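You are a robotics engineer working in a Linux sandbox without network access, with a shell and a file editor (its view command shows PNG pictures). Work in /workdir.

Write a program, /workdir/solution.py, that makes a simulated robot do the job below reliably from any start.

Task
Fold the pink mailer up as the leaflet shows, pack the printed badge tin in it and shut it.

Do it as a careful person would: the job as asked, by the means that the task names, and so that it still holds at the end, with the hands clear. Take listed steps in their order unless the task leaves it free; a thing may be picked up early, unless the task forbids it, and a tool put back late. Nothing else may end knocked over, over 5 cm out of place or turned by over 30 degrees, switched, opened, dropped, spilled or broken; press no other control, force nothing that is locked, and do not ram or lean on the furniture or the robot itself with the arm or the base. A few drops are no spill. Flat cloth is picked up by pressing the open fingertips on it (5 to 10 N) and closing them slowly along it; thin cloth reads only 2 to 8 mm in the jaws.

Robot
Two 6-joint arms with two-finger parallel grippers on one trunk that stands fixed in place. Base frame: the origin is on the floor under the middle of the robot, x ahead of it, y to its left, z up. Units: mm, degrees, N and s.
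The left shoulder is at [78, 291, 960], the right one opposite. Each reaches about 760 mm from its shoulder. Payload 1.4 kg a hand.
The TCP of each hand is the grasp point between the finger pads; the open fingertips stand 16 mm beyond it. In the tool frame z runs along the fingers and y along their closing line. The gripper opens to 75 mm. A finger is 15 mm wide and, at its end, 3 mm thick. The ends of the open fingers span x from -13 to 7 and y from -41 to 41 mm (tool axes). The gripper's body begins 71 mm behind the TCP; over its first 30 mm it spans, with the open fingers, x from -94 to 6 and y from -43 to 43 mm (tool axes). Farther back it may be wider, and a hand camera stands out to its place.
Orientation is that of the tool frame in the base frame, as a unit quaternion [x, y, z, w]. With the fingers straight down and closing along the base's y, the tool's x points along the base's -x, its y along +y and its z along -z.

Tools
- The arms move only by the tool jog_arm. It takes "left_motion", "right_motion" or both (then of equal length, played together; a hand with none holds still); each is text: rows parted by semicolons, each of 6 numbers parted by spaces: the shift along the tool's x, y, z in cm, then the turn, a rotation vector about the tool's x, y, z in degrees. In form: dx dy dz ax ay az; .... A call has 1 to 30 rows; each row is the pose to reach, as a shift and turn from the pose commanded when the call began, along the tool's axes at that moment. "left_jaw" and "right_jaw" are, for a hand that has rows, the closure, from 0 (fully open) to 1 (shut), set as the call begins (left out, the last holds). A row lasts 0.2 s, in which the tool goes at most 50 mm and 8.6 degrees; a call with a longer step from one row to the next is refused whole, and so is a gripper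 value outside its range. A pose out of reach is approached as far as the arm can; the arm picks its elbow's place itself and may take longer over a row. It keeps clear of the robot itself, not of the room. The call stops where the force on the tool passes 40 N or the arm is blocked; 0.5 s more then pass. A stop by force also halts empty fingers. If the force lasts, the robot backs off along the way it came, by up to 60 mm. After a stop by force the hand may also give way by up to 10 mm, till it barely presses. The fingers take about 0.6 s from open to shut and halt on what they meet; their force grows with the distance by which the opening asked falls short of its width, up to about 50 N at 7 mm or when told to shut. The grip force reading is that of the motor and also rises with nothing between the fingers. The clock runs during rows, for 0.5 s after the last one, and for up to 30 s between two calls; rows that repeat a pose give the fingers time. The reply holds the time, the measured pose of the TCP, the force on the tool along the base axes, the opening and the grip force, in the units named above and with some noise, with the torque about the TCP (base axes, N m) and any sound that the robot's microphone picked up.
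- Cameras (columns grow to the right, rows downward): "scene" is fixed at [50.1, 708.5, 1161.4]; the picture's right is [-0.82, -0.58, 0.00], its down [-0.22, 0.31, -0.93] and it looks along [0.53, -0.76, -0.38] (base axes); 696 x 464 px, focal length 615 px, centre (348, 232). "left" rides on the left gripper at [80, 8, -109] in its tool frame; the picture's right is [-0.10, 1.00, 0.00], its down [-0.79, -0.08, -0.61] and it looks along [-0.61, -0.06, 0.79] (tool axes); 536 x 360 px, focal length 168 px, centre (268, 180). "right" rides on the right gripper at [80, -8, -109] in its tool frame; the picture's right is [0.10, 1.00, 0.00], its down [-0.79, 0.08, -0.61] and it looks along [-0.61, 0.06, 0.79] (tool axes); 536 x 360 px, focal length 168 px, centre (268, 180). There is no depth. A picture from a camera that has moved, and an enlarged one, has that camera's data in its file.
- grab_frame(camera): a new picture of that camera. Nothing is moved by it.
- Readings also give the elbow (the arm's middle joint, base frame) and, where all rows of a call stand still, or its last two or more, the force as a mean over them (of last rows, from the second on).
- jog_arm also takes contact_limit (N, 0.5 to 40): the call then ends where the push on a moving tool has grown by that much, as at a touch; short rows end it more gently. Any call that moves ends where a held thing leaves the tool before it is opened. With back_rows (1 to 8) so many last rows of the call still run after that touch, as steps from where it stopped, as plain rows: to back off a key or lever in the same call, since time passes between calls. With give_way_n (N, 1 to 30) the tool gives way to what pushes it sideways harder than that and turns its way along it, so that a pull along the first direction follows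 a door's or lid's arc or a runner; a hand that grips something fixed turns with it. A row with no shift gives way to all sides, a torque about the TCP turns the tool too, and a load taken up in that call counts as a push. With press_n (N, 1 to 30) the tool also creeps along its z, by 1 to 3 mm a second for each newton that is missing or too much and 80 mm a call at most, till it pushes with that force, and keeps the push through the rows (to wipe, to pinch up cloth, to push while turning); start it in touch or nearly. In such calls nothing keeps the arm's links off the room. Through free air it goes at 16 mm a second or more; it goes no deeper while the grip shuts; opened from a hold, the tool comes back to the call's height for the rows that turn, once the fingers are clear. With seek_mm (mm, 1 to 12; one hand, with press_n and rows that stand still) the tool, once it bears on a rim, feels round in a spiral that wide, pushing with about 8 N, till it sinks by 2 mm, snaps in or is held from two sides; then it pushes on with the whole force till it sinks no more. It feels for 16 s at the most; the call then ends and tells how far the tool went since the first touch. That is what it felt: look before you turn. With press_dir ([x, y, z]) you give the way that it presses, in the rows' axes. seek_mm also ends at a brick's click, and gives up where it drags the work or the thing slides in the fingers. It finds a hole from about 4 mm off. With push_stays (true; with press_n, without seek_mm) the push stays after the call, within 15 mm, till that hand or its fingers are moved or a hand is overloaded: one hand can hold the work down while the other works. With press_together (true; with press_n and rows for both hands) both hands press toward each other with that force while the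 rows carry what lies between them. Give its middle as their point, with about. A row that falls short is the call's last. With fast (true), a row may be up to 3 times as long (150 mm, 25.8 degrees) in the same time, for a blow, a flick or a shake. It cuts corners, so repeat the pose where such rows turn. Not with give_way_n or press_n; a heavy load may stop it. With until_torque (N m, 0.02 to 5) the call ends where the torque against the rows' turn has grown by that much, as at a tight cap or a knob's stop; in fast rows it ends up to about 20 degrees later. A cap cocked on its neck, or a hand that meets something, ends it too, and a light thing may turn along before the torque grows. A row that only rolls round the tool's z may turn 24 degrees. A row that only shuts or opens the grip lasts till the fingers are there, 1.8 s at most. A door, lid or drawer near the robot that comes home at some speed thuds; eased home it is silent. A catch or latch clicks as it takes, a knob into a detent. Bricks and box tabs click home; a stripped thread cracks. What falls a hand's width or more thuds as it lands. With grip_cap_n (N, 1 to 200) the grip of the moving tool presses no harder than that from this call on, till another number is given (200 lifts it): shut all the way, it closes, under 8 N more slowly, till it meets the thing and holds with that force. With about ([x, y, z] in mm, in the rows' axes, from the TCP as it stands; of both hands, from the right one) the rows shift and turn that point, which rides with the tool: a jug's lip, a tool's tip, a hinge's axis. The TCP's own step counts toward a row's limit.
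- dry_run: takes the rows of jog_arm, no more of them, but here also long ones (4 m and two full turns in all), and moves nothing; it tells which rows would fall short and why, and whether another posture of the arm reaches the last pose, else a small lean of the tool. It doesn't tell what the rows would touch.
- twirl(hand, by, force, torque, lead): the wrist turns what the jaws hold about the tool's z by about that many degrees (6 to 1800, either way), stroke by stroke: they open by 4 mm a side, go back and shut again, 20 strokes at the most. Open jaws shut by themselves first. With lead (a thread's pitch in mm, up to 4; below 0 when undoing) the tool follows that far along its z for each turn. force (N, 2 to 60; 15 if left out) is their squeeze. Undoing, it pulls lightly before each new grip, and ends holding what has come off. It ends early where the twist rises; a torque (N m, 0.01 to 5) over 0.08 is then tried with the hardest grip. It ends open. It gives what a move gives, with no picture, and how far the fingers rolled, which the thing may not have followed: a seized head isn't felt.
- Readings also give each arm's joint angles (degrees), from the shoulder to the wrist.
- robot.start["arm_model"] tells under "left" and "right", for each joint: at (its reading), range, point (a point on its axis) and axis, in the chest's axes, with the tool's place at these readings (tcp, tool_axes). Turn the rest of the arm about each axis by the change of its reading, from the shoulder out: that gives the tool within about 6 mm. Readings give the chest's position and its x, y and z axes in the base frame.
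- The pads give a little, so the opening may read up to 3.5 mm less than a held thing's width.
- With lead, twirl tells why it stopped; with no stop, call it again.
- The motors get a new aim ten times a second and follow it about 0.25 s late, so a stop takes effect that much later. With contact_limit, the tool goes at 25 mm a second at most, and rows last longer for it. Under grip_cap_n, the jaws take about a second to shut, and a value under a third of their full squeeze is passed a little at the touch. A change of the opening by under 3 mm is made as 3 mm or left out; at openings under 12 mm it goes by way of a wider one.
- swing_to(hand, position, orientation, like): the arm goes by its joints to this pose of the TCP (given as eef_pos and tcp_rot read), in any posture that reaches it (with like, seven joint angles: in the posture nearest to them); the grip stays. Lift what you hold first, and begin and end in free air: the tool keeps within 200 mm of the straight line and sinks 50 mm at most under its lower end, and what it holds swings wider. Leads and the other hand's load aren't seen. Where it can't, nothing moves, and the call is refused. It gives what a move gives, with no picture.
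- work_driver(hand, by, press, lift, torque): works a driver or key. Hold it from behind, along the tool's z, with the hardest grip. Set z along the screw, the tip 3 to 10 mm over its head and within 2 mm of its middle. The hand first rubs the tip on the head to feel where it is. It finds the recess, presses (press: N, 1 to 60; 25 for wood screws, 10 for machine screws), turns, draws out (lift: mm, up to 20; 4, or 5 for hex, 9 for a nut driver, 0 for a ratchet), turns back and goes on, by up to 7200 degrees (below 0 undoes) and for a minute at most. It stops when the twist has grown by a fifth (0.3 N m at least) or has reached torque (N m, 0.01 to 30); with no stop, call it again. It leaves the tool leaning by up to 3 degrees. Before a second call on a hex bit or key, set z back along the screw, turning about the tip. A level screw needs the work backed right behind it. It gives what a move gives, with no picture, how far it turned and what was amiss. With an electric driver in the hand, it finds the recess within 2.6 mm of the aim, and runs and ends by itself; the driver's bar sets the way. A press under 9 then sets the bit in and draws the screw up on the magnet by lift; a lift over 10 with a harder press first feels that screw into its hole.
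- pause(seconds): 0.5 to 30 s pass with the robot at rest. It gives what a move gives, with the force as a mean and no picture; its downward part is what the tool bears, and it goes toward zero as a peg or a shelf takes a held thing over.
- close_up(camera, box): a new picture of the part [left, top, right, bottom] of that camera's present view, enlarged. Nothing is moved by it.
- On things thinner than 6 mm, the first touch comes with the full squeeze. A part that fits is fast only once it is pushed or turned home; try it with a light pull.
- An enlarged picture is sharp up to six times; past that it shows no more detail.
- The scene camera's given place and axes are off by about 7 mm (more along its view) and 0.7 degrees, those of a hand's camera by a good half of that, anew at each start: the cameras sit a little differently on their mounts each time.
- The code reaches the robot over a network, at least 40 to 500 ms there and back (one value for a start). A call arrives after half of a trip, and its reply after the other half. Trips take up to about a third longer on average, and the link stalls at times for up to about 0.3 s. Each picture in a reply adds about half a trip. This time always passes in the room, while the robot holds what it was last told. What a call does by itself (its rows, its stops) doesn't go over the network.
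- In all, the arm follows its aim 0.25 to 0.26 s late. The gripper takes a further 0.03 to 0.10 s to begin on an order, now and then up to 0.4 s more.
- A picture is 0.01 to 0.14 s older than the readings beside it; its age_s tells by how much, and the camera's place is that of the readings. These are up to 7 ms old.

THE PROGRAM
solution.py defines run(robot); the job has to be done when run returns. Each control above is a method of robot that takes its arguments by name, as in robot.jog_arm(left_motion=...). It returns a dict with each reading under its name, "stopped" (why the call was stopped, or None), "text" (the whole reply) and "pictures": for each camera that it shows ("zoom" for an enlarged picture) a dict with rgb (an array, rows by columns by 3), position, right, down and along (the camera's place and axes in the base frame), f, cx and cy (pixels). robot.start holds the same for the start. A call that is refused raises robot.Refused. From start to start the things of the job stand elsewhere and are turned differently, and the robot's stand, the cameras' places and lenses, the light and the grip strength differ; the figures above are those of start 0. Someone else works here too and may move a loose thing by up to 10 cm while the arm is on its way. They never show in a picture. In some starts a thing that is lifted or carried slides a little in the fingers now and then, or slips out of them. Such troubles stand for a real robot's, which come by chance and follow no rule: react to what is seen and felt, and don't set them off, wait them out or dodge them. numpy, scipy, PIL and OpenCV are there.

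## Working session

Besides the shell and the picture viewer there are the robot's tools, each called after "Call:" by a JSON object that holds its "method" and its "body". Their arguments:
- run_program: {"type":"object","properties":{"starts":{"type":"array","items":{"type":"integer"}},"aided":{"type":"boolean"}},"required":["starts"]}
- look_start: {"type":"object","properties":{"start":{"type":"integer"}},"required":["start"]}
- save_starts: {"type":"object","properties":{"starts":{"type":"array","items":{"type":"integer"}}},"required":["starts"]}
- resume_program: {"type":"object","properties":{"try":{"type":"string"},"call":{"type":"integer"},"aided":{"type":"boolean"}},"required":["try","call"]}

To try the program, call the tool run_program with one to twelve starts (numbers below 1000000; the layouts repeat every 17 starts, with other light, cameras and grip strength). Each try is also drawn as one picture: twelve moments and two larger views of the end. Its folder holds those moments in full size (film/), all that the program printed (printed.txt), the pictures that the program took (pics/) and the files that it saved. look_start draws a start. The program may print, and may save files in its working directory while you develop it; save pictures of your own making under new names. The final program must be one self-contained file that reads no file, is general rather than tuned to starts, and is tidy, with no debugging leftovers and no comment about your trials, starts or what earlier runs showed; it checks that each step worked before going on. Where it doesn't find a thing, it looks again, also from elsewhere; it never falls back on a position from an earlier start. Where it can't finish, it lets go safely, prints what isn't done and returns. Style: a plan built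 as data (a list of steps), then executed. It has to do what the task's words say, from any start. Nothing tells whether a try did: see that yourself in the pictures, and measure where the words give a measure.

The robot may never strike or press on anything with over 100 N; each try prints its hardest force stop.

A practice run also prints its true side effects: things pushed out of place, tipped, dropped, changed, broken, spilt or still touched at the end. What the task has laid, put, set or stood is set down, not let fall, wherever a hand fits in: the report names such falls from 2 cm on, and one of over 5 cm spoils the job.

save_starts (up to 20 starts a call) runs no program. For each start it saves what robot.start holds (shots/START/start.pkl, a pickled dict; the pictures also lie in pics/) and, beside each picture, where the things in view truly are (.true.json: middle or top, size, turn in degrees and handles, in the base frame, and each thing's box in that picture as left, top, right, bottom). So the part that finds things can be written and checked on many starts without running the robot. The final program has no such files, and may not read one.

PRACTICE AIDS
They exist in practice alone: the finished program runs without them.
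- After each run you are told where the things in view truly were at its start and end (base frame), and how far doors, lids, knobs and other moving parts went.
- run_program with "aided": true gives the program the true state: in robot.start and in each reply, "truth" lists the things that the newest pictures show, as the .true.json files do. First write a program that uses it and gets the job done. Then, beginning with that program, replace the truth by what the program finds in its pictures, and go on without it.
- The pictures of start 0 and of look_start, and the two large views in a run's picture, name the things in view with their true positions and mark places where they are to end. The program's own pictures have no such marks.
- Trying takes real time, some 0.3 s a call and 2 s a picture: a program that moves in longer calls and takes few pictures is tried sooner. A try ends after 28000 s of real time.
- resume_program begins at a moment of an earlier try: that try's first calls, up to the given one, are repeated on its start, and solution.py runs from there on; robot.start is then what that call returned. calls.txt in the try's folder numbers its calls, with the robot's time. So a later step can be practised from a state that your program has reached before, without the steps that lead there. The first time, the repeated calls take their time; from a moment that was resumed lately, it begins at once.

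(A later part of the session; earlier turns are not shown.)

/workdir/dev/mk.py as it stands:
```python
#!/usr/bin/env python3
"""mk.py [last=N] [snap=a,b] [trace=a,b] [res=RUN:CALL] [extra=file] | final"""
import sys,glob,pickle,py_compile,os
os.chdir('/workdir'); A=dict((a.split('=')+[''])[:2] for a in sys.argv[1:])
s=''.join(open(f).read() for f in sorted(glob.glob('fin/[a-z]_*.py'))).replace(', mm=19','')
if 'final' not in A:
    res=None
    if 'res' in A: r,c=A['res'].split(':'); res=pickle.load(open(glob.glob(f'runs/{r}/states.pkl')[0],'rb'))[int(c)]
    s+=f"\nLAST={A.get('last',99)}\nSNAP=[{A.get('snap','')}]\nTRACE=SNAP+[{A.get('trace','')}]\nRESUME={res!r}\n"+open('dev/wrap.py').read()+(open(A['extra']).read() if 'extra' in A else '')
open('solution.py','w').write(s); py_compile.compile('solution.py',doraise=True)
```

View /workdir/runs/076_start98/film.png

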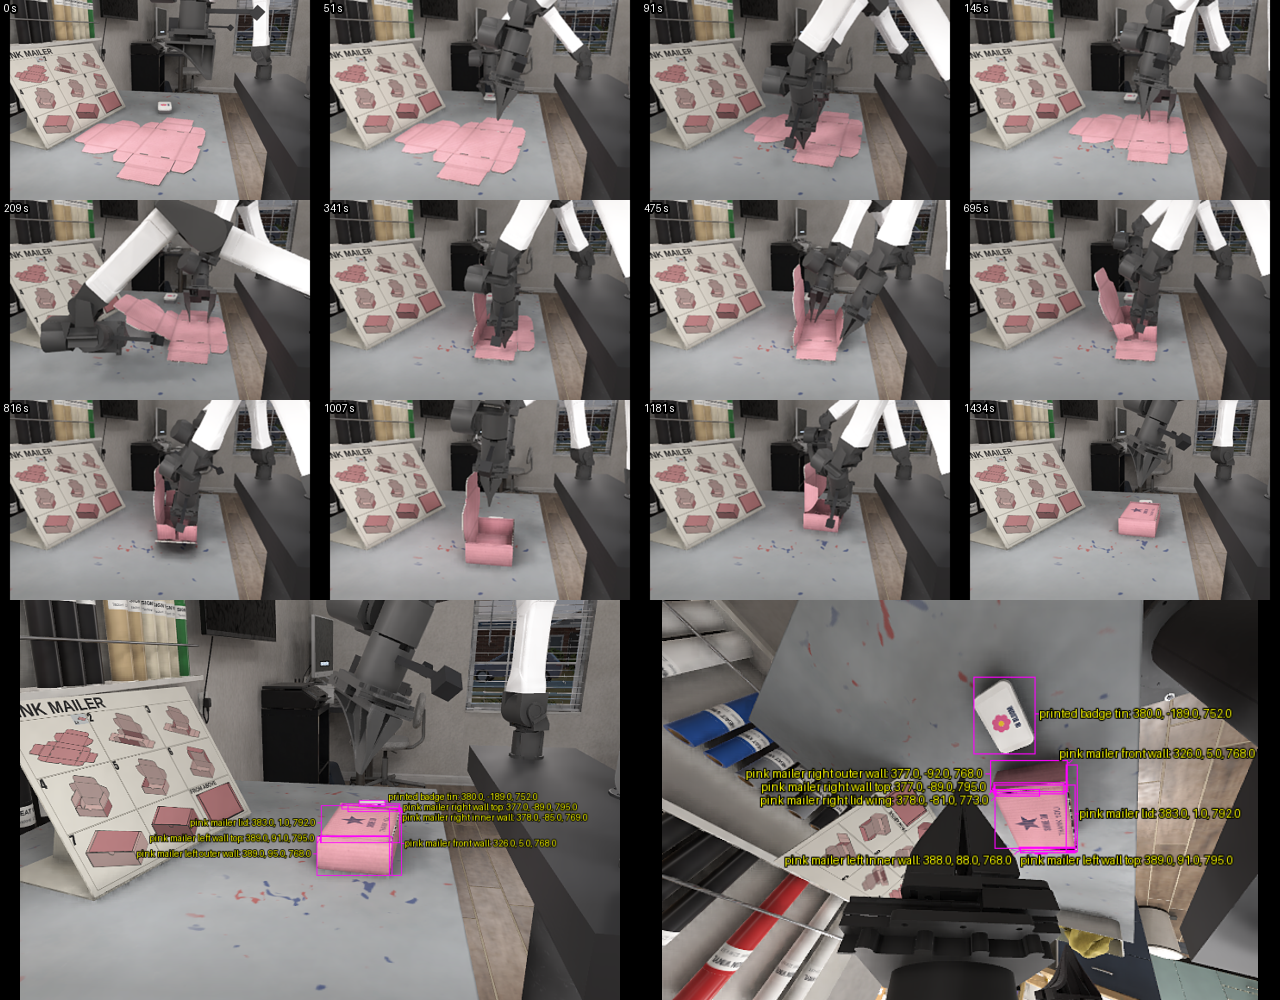

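```bash
cd /workdir && head -5 runs/076_start98/calls.txt | cut -c1-300; grep -n -i "stop\|left the\|thud\|slip" runs/076_start98/calls.txt | cut -c1-300 | head -20; ls runs/076_start98/pics | tr '\n' ' '
```

```text
1 1.4 s swing_to
2 2.4 s swing_to
3 6.6 s jog_arm
4 6.9 s grab_frame
5 7.3 s grab_frame
000_left.json 000_left.png 000_right.json 000_right.png 000_scene.json 000_scene.png 005_left.json 005_left.png 006_right.json 006_right.png 008_left.json 008_left.png 009_right.json 009_right.png 012_left.json 012_left.png 013_right.json 013_right.png 015_left.json 015_left.png 016_right.json 016_right.png 019_left.json 019_left.png 020_right.json 020_right.png 023_left.json 023_left.png 024_right.json 024_right.png 025_scene.json 025_scene.png 028_right.json 028_right.png 041_right.json 041_right.png 050_left.json 050_left.png 051_right.json 051_right.png 054_left.json 054_left.png 055_right.json 055_right.png 063_left.json 063_left.png 064_right.json 064_right.png 067_left.json 067_left.png 068_right.json 068_right.png 073_left.json 073_left.png 075_right.json 075_right.png 077_left.json 077_left.png 078_right.json 078_right.png 081_left.json 081_left.png 082_right.json 082_right.png 084_left.json 084_left.png 085_right.json 085_right.png 088_left.json 088_left.png 089_right.json 089_right.png 091_left.json 091_left.png 092_right.json 092_right.png 093_scene.json 093_scene.png 107_left.json 107_left.png 110_left.json 110_left.png 122_left.json 122_left.png 124_left.json 124_left.png 135_left.json 135_left.png 138_left.json 138_left.png 158_left.json 158_left.png 160_left.json 160_left.png 164_left.json 164_left.png 165_right.json 165_right.png 167_left.json 167_left.png 168_right.json 168_right.png 175_left.json 175_left.png 176_right.json 176_right.png 178_left.json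 178_left.png 179_right.json 179_right.png 192_left.json 192_left.png 194_left.json 194_left.png 205_left.json 205_left.png 207_left.json 207_left.png 220_left.json 220_left.png 223_left.json 223_left.png 237_left.json 237_left.png 239_left.json 239_left.png 261_left.json 261_left.png 263_left.json 263_left.png 276_left.json 276_left.png 278_left.json 278_left.png 286_left.json 286_left.png 288_left.json 288_left.png 291_left.json 291_left.png 292_right.json 292_right.png 294_left.json 294_left.png 295_right.json 295_right.png 307_right.json 307_right.png 309_right.json 309_right.png 318_right.json 318_right.png 320_right.json 320_right.png 331_right.json 331_right.png 333_right.json 333_right.png 336_left.json 336_left.png 337_right.json 337_right.png 339_left.json 339_left.png 340_right.json 340_right.png 352_left.json 352_left.png 353_right.json 353_right.png 355_left.json 355_left.png 356_right.json 356_right.png 368_left.json 368_left.png 369_right.json 369_right.png 371_left.json 371_left.png 372_right.json 372_right.png 394_left.json 394_left.png 395_right.json 395_right.png 397_left.json 397_left.png 398_right.json 398_right.png 405_left.json 405_left.png 406_right.json 406_right.png 408_left.json 408_left.png 409_right.json 409_right.png 431_left.json 431_left.png 432_right.json 432_right.png 434_left.json 434_left.png 435_right.json 435_right.png 442_left.json 442_left.png 443_right.json 443_right.png 445_left.json 445_left.png 446_right.json 446_right.png 448_right.json 448_right.png 461_right.json 461_right.png 463_left.json 463_left.png 464_right.json 464_right.png 467_left.json 467_left.png 468_right.json 468_right.png 470_left.json 470_left.png 471_right.json 471_right.png 473_left.json 473_left.png 474_right.json 474_right.png 484_left.json 484_left.png 486_left.json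 486_left.png 497_left.json 497_left.png 499_left.json 499_left.png 508_left.json 508_left.png 510_left.json 510_left.png 515_left.json 515_left.png 516_right.json 516_right.png 519_left.json 519_left.png 520_right.json 520_right.png 530_right.json 530_right.png 532_right.json 532_right.png 542_right.json 542_right.png 544_right.json 544_right.png 554_right.json 554_right.png 556_right.json 556_right.png 567_right.json 567_right.png 569_right.json 569_right.png 579_right.json 579_right.png 581_right.json 581_right.png 586_right.json 586_right.png 588_right.json 588_right.png 593_left.json 593_left.png 594_right.json 594_right.png 596_left.json 596_left.png 597_right.json 597_right.png 608_left.json 608_left.png 609_right.json 609_right.png 611_left.json 611_left.png 612_right.json 612_right.png 637_left.json 637_left.png 638_right.json 638_right.png 640_left.json 640_left.png 641_right.json 641_right.png 
```

```bash
cd /workdir && python3 -c "
from PIL import Image, ImageDraw
names=['446_right','448_right','461_right','464_right','468_right','471_right']
im=Image.new('RGB',(536*3,720))
for i,n in enumerate(names):
    p=Image.open(f'runs/076_start98/pics/{n}.png').convert('RGB'); ImageDraw.Draw(p).text((5,5),n,fill=(255,255,0)); im.paste(p,((i%3)*536,(i//3)*360))
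im.save('tmp/m98.png')
"; sed -n 405,440p runs/076_start98/calls.txt; cat runs/076_start98/pics/461_right.json
```

```text
405 991.4 s jog_arm
406 993.6 s jog_arm
407 996.2 s jog_arm
408 996.6 s grab_frame
409 1001.3 s jog_arm
410 1001.6 s grab_frame
411 1002.1 s grab_frame
412 1006.7 s jog_arm
413 1007.0 s grab_frame
414 1007.5 s grab_frame
415 1011.7 s jog_arm
416 1012.0 s grab_frame
417 1012.5 s grab_frame
418 1018.4 s jog_arm
419 1018.7 s grab_frame
420 1019.2 s grab_frame
421 1028.7 s jog_arm
422 1030.5 s jog_arm
423 1032.1 s jog_arm
424 1033.1 s jog_arm
425 1035.3 s jog_arm
426 1037.5 s jog_arm
427 1041.1 s jog_arm
428 1043.3 s jog_arm
429 1046.5 s jog_arm
430 1046.8 s grab_frame
431 1051.5 s jog_arm
432 1051.8 s grab_frame
433 1054.7 s jog_arm
434 1056.5 s jog_arm
435 1058.3 s jog_arm
436 1059.3 s jog_arm
437 1064.8 s jog_arm
438 1067.6 s jog_arm
439 1069.2 s jog_arm
440 1071.2 s jog_arm
{"position": [386.0, -80.0, 991.5], "right": [-0.9778, -0.1754, -0.1149], "down": [-0.2084, 0.7496, 0.6282], "along": [-0.0241, 0.6382, -0.7695], "f": 167.7, "cx": 268.0, "cy": 180.0, "age_s": 0.041}
```

View /workdir/tmp/m98.png

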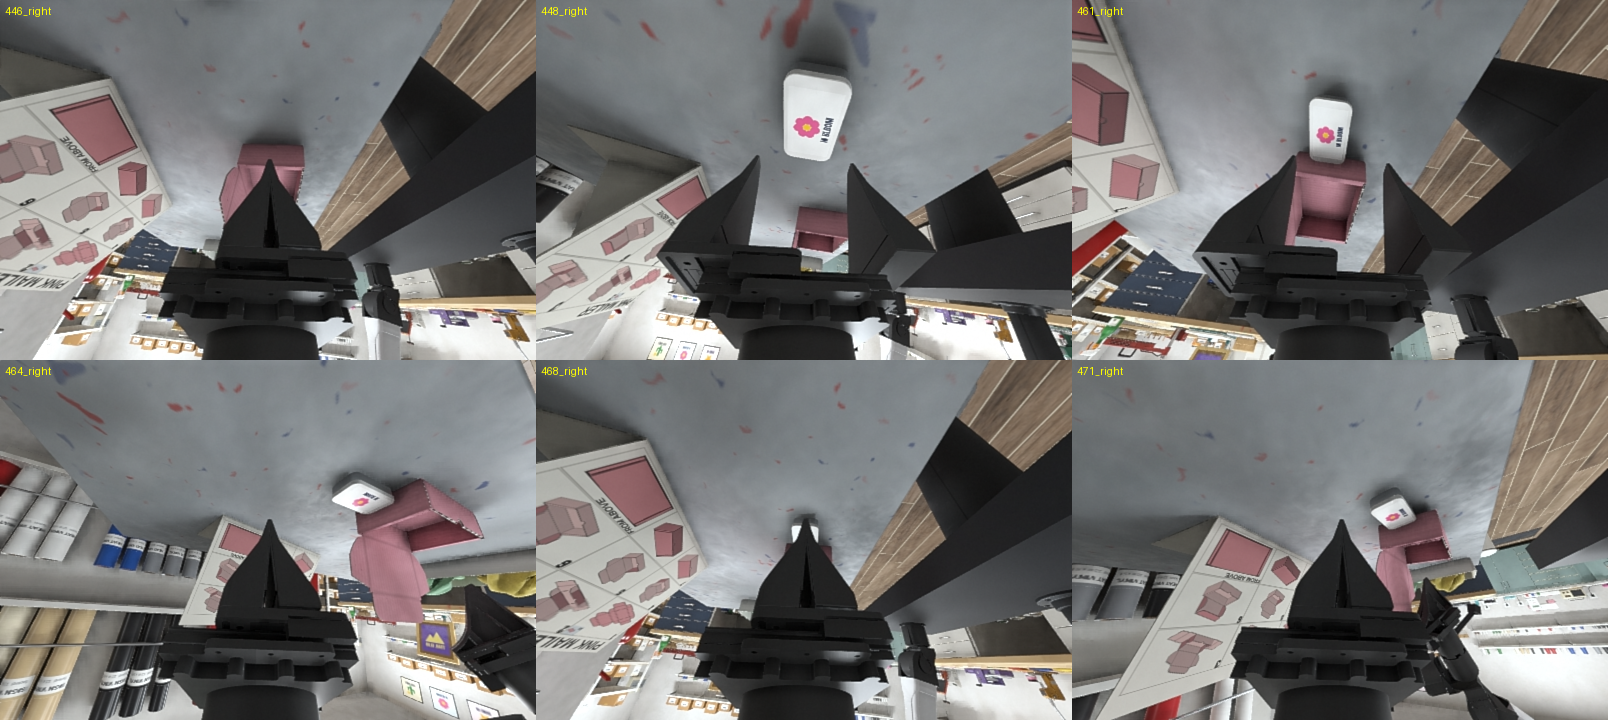

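```bash
cd /workdir && cat fin/d_see.py && sed -n 392,410p runs/076_start98/calls.txt && ls runs/*/tin*.pkl | wc -l && grep -n "tin" dev/mk.py
```

```text
# ---------------------------------------------------------------- seeing the mailer

DIRECTIONS = 16
Rim = namedtuple("Rim", "panel point round pixel normal weight")


def sample(image, pixels):
    pixels = pixels.astype(np.float32)
    return cv2.remap(image, pixels[..., 0], pixels[..., 1], cv2.INTER_LINEAR, borderMode=cv2.BORDER_REPLICATE)


def nearest_drop(level, strength, pixels, normals, reach):
    """How far along each normal the picture falls most steeply, and how steeply by the second measure."""
    along = np.arange(-reach - 1.5, reach + 1.6, 0.5)
    lines = pixels[:, None] + normals[:, None] * along[:, None]
    drop, steep = (values[:, :-2] - values[:, 2:] for values in (sample(level, lines), sample(strength, lines)))
    along = along[1:-1]
    peaks = (steep >= np.roll(steep, 1, 1)) & (steep >= np.roll(steep, -1, 1)) & (abs(along) <= reach)
    best = (np.minimum(steep, 0.08) * peaks * np.exp(-(along / reach) ** 2)).argmax(1)
    rows = np.arange(len(best))
    share = np.clip(drop - 0.4 * drop[rows, best, None], 1e-9, None) * (abs(along - along[best, None]) < 1.6)
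    return share @ along / share.sum(1), (steep * peaks)[rows, best]


class View:
    """A picture with its camera's pose, its pinkness, and where the hands hide things."""

    def __init__(self, picture, camera, balls):
        self.camera, self.f = camera, picture["f"]
        self.centre = np.array([picture["cx"], picture["cy"]]) - 0.5
        self.rgb = cv2.GaussianBlur(picture["rgb"].astype(np.float32), (0, 0), 0.7)
        self.size = np.array(self.rgb.shape[1::-1])
        red, green, blue = cv2.split(self.rgb)
        self.tint = red + 0.7 * blue - 1.7 * green
        self.pink = self.tint / (red + 25)
        self.free = self.depth_of_balls(apply(inv(camera), balls[:, :3]), balls[:, 3])
        self.to_edge = self.edge_distances()

    def depth_of_balls(self, centres, radii):
        centres, radii = (v[norm(centres, axis=1) > radii + 20] for v in (centres, radii))
        rays = unit(self.rays(np.mgrid[1.5:self.size[0]:4, 1.5:self.size[1]:4].T))
        reach = rays @ centres.T
        met = (reach > 0) & (norm(centres, axis=1) ** 2 - reach ** 2 < radii ** 2)
        depth = np.where(met, (reach - radii) * rays[..., 2:], 1e4).min(-1).astype(np.float32)
        return cv2.resize(cv2.erode(depth, None), self.size, interpolation=cv2.INTER_NEAREST)

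    def edge_distances(self):
        """For each direction, the distance from each pixel to a place where pink ends in that direction."""
        dx, dy = (cv2.Sobel(self.pink, cv2.CV_32F, *order) for order in ((1, 0), (0, 1)))
        edge = cv2.Canny((dx * 1000).astype(np.int16), (dy * 1000).astype(np.int16), 140, 220, L2gradient=True) > 0
        edge &= cv2.dilate(self.pink, np.ones((5, 5))) > 0.1
        way = np.arctan2(-dy, -dx) * DIRECTIONS / math.tau
        off = [abs((way - k + DIRECTIONS / 2) % DIRECTIONS - DIRECTIONS / 2) > 1.1 for k in range(DIRECTIONS)]
        return np.array([cv2.distanceTransform((other | ~edge).astype(np.uint8), cv2.DIST_L2, 3) for other in off])

    def rays(self, pixels):
        return np.insert((pixels - self.centre) / self.f, 2, 1, axis=-1)

    def pixels(self, local):
        return local[..., :2] / np.maximum(local[..., 2:], 1) * self.f + self.centre

    def cells(self, local):
        """Row and column of points given in the camera's frame, and which of them are in plain view."""
        pixels = self.pixels(local)
        column, row = np.moveaxis(np.clip(pixels + 0.5, 0, self.size - 1).astype(int), -1, 0)
        shown = (pixels > 2).all(-1) & (pixels < self.size - 3).all(-1)
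        return row, column, shown & (local[..., 2] > 20) & (local[..., 2] < self.free[row, column])

    def rim(self, frames, chosen=True):
        """The points of the mailer's rims at which pink should be seen to end; frames are in the camera's frame."""
        back = inv(frames)
        eyes = back[:, :3, 3]
        eye = eyes[RIM_PANEL]
        point = RIM + np.outer(np.where(RIM_CUT, eye[:, 2] > BOARD / 2, 0.5), BOARD * Z)
        local = carried(frames, RIM_PANEL, point)
        keep = chosen & self.cells(local)[2] & (abs(unit(eye - point)[:, 2]) > 0.08)
        panel, way, cut, point, local, eye = (v[keep] for v in (RIM_PANEL, RIM_WAY, RIM_CUT, point, local, eye))
        pixel = self.pixels(local)
        run = self.pixels(carried(frames, panel, point + way)) - pixel
        normal = unit(run)[:, ::-1] * (-1, 1) * np.sign(eye[:, 2:] - BOARD / 2)
        band = ((self.pixels(carried(frames, panel, point * (1, 1, -1) + BOARD * Z)) - pixel) * normal).sum(1)
        scale = self.f / local[:, 2]

        def depth_of_card(pixels):
            rays = self.rays(pixels) @ frames[:, :3, :3]
            depth = (BOARD / 2 - eyes[:, 2:]) / (rays[..., 2] + 1e-9)
            number = np.arange(len(frames))[:, None]
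            met = (panel_at(eyes[:, None] + rays * depth[..., None]) == number) & (depth > 0) & (panel != number)
            return np.where(met, depth, np.inf).min(0)

        here, beyond = (depth_of_card(pixel + normal * out[:, None]) for out in (-scale, 1 + 3 * scale))
        keep = (np.minimum(here, beyond) > local[:, 2] + np.where(cut, 1, -3)) & (np.isinf(beyond) | (band > 0.9))
        weight = np.minimum(1, 2 * norm(run, axis=1)) * np.where(cut, 1, 0.6)
        return Rim(*(v[keep] for v in (panel, point, ~cut * scale * BOARD / 2, pixel, normal, weight)))

    def on_edges(self, local, normals, slack):
        row, column, shown = self.cells(local)
        way = np.round(np.arctan2(normals[:, 1], normals[:, 0]) * DIRECTIONS / math.tau).astype(int)
        slack = 1 + slack * self.f / np.maximum(local[..., 2], 20)
        return shown / (1 + (self.to_edge[way, row, column].clip(max=99) / slack) ** 2)

    def agreement(self, frames, slack):
        """How well a mailer with its panels at these frames explains the picture."""
        frames = inv(self.camera) @ frames
        rim, covered = self.rim(frames), np.zeros(self.pink.shape, np.uint8)
        for frame, outline in zip(frames, OUTLINES):
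            cv2.fillPoly(covered, [np.int32(self.pixels(apply(frame, outline)) * 8)], 1, shift=3)
        pink = np.clip((self.pink[(covered > 0) & (self.free > 5000)] - 0.1) / 0.04, -1, 1)
        found = self.on_edges(carried(frames, rim.panel, rim.point), rim.normal, slack)
        return rim.weight @ (found - 0.35) + 0.04 * pink.sum()

    def match(self, frames, reach, chosen=True):
        """The rim's points moved to where the picture shows them, and the share of them that it shows."""
        rim = self.rim(frames, chosen)
        if not len(rim.panel):
            return rim, 0.0
        out, steep = nearest_drop(self.tint, self.pink, rim.pixel + rim.normal * rim.round[:, None], rim.normal, reach)
        found = steep > 0.02
        return Rim(*(v[found] for v in rim._replace(pixel=rim.pixel + rim.normal * out[:, None]))), found.mean()

    def misses(self, frames, rim):
        return ((self.pixels(carried(frames, rim.panel, rim.point)) - rim.pixel) * rim.normal).sum(1) * rim.weight


def robust_step(misses, x, prior, spread, scale):
    """One Gauss-Newton step that heeds outliers little; also gives the information matrix."""
    now = misses(x)
    slope = np.array([misses(x + nudge) - now for nudge in 0.01 * np.eye(len(x))]).T / 0.01
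    step = np.zeros(len(x))
    for _ in range(4):
        weighted = slope.T / (scale ** 2 + (now + slope @ step) ** 2) / 4
        information = weighted @ slope + np.diag(spread ** -2.0)
        step = -np.linalg.solve(information, weighted @ now + (x - prior) / spread ** 2)
    return x + step, information


def refine_mailer(views, place, angles):
    """Fits the mailer's place and crease angles to the rims; also gives the share of the rims that is seen."""
    count = 3 + len(CREASES)
    x = prior = np.r_[place, [angles[name] for name in CREASES], np.zeros(6 * len(views))]
    spread = np.r_[6, 6, 3, np.full(len(CREASES), 3), np.tile([0.6] * 3 + [0.2] * 3, len(views))]

    def frames(x):
        world = standing(x[:3], dict(zip(CREASES, x[3:count])))
        return [inv(view.camera @ from_six(six)) @ world for view, six in zip(views, x[count:].reshape(-1, 6))]

    for reach in (7, 5, 4, 3, 2, 2):
        rims, shares = zip(*(view.match(local, reach) for view, local in zip(views, frames(x))))
        x, _ = robust_step(lambda x: np.concatenate(
            [view.misses(local, rim) for view, local, rim in zip(views, frames(x), rims)]), x, prior, spread, reach / 5)
    found = np.array([len(rim.panel) for rim in rims])
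    return x[:3], dict(zip(CREASES, x[3:count])), found.sum() / max((found / np.maximum(shares, 0.01)).sum(), 40)


def search_place(views, place, angles, span, step):
    """The place, up to so far from a given one, at which the mailer's rims best meet the pictures' edges."""
    shifts = np.array(list(itertools.product(np.arange(-span, span + 1, step), repeat=2)))
    yaws = np.arange(-span / 4, span / 4 + 0.1, step / 2)
    frames, score = standing(place, angles), 0
    for view in views:
        rim = view.rim(inv(view.camera) @ frames)
        points = carried(frames, rim.panel, rim.point) - (*place[:2], 0)
        moved = np.insert(shifts + place[:2], 2, 0, axis=1)[:, None]
        score = score + np.array([view.on_edges(apply(inv(view.camera), points @ turn(Z, yaw).T + moved),
                                                rim.normal, step * 0.6) @ rim.weight for yaw in yaws])
    yaw, shift = np.unravel_index(score.argmax(), score.shape)
    return place + np.r_[shifts[shift], yaws[yaw]]


def fit_mailer(views, place, angles, unsure, span=24):
    """Finds the mailer near a place. Unsure holds lists of options, each of which gives some creases' angles."""
    expected, angles = angles, dict(angles)

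    def merit(option):
        frames = standing(place, {**angles, **option})
        surprise = sum(abs(angle - expected[crease]) for crease, angle in option.items())
        return sum(view.agreement(frames, 2.5) for view in views) - min(surprise / 8, 2.5)

    place = refine_mailer(views, search_place(views, place, angles, span, 4 if span < 50 else 8), angles)[0]
    for options in unsure * min(len(unsure), 2):
        angles.update(max(options, key=merit))
    return refine_mailer(views, place, angles)


392 961.3 s grab_frame
393 961.8 s grab_frame
394 964.9 s jog_arm
395 965.2 s grab_frame
396 967.4 s jog_arm
397 969.2 s jog_arm
398 971.8 s jog_arm
399 976.2 s jog_arm
400 978.8 s jog_arm
401 983.0 s jog_arm
402 985.6 s jog_arm
403 988.2 s jog_arm
404 989.8 s jog_arm
405 991.4 s jog_arm
406 993.6 s jog_arm
407 996.2 s jog_arm
408 996.6 s grab_frame
409 1001.3 s jog_arm
410 1001.6 s grab_frame
293
```

```bash
cd /workdir && cat tmp/peek.py && cp tmp/peek.py solution.py && cat dev/mk.py
```

```text
import numpy as np, pickle
from PIL import Image
def run(robot):
    s=robot.start; print(s['text'][:900])
    r=robot.grab_frame(camera='scene'); p=r['pictures']['scene']
    T={t['name']:t for t in r['truth']}
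    ims=[]
    d=np.array([400,0,800.])-p['position']; z=d@p['along']; w=230*p['f']/z
    u=np.clip(p['cx']+p['f']*(d@p['right'])/z,w,696-w); v=np.clip(p['cy']+p['f']*(d@p['down'])/z,w*2/3,464-w*2/3)
    ims.append(Image.fromarray(robot.close_up(camera='scene',box=[int(x) for x in (u-w,v-w*2/3,u+w,v+w*2/3)])['pictures']['zoom']['rgb']).resize((804,540)))
    for h in ('left','right'):
        r=robot.grab_frame(camera=h); T.update({t['name']:t for t in r['truth']})
        ims.append(Image.fromarray(robot.close_up(camera=h,box=[134,70,402,250])['pictures']['zoom']['rgb']).resize((804,540)))
    W=Image.new('RGB',(1608,1080))
    for i,m in enumerate(ims): W.paste(m,(804*(i%2),540*(i//2)))
    W.save('peek.png'); pickle.dump(({k:v for k,v in s.items() if k!='pictures'},T),open('peek.pkl','wb'))
    print({k[12:]:round(t['now']) for k,t in T.items() if 'now' in t})
#!/usr/bin/env python3
"""mk.py [last=N] [snap=a,b] [trace=a,b] [res=RUN:CALL] [extra=file] | final"""
import sys,glob,pickle,py_compile,os
os.chdir('/workdir'); A=dict((a.split('=')+[''])[:2] for a in sys.argv[1:])
s=''.join(open(f).read() for f in sorted(glob.glob('fin/[a-z]_*.py'))).replace(', mm=19','')
if 'final' not in A:
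    res=None
    if 'res' in A: r,c=A['res'].split(':'); res=pickle.load(open(glob.glob(f'runs/{r}/states.pkl')[0],'rb'))[int(c)]
    s+=f"\nLAST={A.get('last',99)}\nSNAP=[{A.get('snap','')}]\nTRACE=SNAP+[{A.get('trace','')}]\nRESUME={res!r}\n"+open('dev/wrap.py').read()+(open(A['extra']).read() if 'extra' in A else '')
open('solution.py','w').write(s); py_compile.compile('solution.py',doraise=True)
```

Call:
{"method": "resume_program", "body": {"try": "076_start98", "call": 400, "aided": true}}

```text
start 98: the program ran to its end; ended at 982 s after 6 calls; force stops 0; side effects: badge tin is still touched; picture: runs/077_start98/film.png
truly, at the start (base frame, mm): pink mailer middle [420.0, 148.0, 741.0], turned -98.0 degrees; printed badge tin middle [464.0, -148.0, 752.0], turned -80.0 degrees; pink mailer inside top [424.0, 148.0, 743.0], turned -98.0 degrees; pink mailer left front ear middle [356.0, 273.0, 741.0], turned to -0.0 degrees (shut 90.0, open 0.0); pink mailer front wall middle [338.0, 160.0, 741.0], turned to 0.0 degrees (shut 90.0, open 0.0); pink mailer left outer wall middle [437.0, 267.0, 741.0], turned to -0.0 degrees (shut 90.0, open 0.0); pink mailer left wall top middle [441.0, 297.0, 741.0], turned to 0.0 degrees (shut 90.0, open 0.0); pink mailer left inner wall middle [446.0, 326.0, 741.0], turned to 0.0 degrees (shut 90.0, open 0.0); pink mailer right front ear middle [323.0, 46.0, 741.0], turned to -0.0 degrees (shut 90.0, open 0.0); pink mailer left back ear middle [517.0, 250.0, 741.0], turned to 0.0 degrees (shut 90.0, open 0.0); pink mailer back wall middle [503.0, 136.0, 741.0], turned to -0.0 degrees (shut 90.0, open 0.0); pink mailer right outer wall middle [403.0, 29.0, 741.0], turned to -0.0 degrees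 (shut 90.0, open 0.0); pink mailer right wall top middle [399.0, 0.0, 741.0], turned to 0.0 degrees (shut 90.0, open 0.0); pink mailer right back ear middle [485.0, 23.0, 741.0], turned to 0.0 degrees (shut 90.0, open 0.0); pink mailer right inner wall middle [395.0, -29.0, 741.0], turned to 0.0 degrees (shut 90.0, open 0.0); pink mailer left lid wing middle [599.0, 225.0, 741.0], turned to 0.0 degrees (shut 90.0, open 0.0)
truly, at the end (base frame, mm): pink mailer middle [393.0, 43.0, 741.0], turned -87.0 degrees; printed badge tin middle [407.0, -143.0, 808.0], turned -88.0 degrees; pink mailer right wall top middle [398.0, -47.0, 795.0], turned to 89.9 degrees (shut 90.0, open 0.0); pink mailer right lid wing middle [456.0, -55.0, 851.0], turned to 1.1 degrees (shut 90.0, open 0.0); pink mailer right outer wall middle [398.0, -50.0, 768.0], turned to 89.5 degrees (shut 90.0, open 0.0); pink mailer right inner wall middle [398.0, -43.0, 768.0], turned to 89.3 degrees (shut 90.0, open 0.0); pink mailer right back ear middle [430.0, -45.0, 767.0], turned to 89.5 degrees (shut 90.0, open 0.0); pink mailer right front ear middle [366.0, -48.0, 767.0], turned to 89.5 degrees (shut 90.0, open 0.0); pink mailer left lid wing middle [445.0, 148.0, 851.0], turned to 1.2 degrees (shut 90.0, open 0.0); pink mailer left wall top middle [389.0, 134.0, 795.0], turned to 90.2 degrees (shut 90.0, open 0.0); pink mailer left outer wall middle [388.0, 137.0, 768.0], turned to 89.5 degrees (shut 90.0, open 0.0); pink mailer left back ear middle [421.0, 135.0, 767.0], turned to 89.5 degrees (shut 90.0, open 0.0); pink mailer left inner wall middle [389.0, 130.0, 768.0], turned to 89.1 degrees (shut 90.0, open 0.0); pink mailer left front ear middle [357.0, 132.0, 767.0], turned to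 89.5 degrees (shut 90.0, open 0.0); pink mailer lid middle [451.0, 47.0, 849.0], turned to 0.4 degrees (shut 90.0, open 0.0); pink mailer back wall middle [450.0, 47.0, 768.0], turned to 89.3 degrees (shut 90.0, open 0.0)
truly, parts that move: pink mailer left front ear turns from 90 (shut) to 0 (open) degrees: -0 at the start, -58.2 to 171.7 on the way, 89.5 at the end; pink mailer front wall turns from 90 (shut) to 0 (open) degrees: 0 at the start, 0 to 155.2 on the way, 89.6 at the end; pink mailer left outer wall turns from 90 (shut) to 0 (open) degrees: -0 at the start, -0 to 90.5 on the way, 89.5 at the end; pink mailer left wall top turns from 90 (shut) to 0 (open) degrees: 0 at the start, 0 to 98.5 on the way, 90.2 at the end; pink mailer left inner wall turns from 90 (shut) to 0 (open) degrees: 0 at the start, 0 to 107.2 on the way, 89.1 at the end; pink mailer right front ear turns from 90 (shut) to 0 (open) degrees: -0 at the start, -58.2 to 172 on the way, 89.5 at the end; pink mailer left back ear turns from 90 (shut) to 0 (open) degrees: 0 at the start, -30.2 to 171.9 on the way, 89.5 at the end; pink mailer back wall turns from 90 (shut) to 0 (open) degrees: -0 at the start, -0 to 148.3 on the way, 89.3 at the end
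t: 978.8
left_eef_pos: [393.3, 256.3, 902.4]
left_tcp_rot: [0.676, 0.726, -0.077, 0.096]
left_wrist_force: [-2.5, 0.1, -0.2]
left_wrist_torque: [0.04, -0.02, 0.07]
left_finger_gap: 0.0
left_finger_force: 42.0
left_joint angles: [7.9, 14.4, 0.0, 104.9, 56.8, 76.4, -77.4]
left_elbow: [144.9, 288.1, 1216.0]
right_eef_pos: [406.4, -134.1, 830.1]
right_tcp_rot: [0.733, -0.659, -0.041, -0.166]
right_wrist_force: [0.6, -0.9, -3.0]
right_wrist_torque: [0.04, -0.03, 0.04]
right_finger_gap: 54.4
right_finger_force: 32.9
right_joint angles: [26.8, 21.8, 0.0, 114.3, 27.6, 78.8, -67.7]
right_elbow: [165.0, -246.9, 1205.1]
right joints allow a turn about the tool's z of: [190.0, -50.0]
chest position: [-0.0, -0.2, 960.0]
chest axes: [[1.0, 0.0, 0.0], [0.0, 1.0, 0.0], [0.0, 0.0, 1.0]]
{'right wall top': 90, 'right lid wing': 1, 'right outer wall': 90, 'right inner wall': 89, 'right front ear': 90, 'right back ear': 90, 'left lid wing': 1, 'left wall top': 90, 'left outer wall': 90, 'left back ear': 90, 'left inner wall': 89, 'left front ear': 90, 'lid': 0, 'front wall': 90, 'back wall': 89, 'tuck flap': 0}
```

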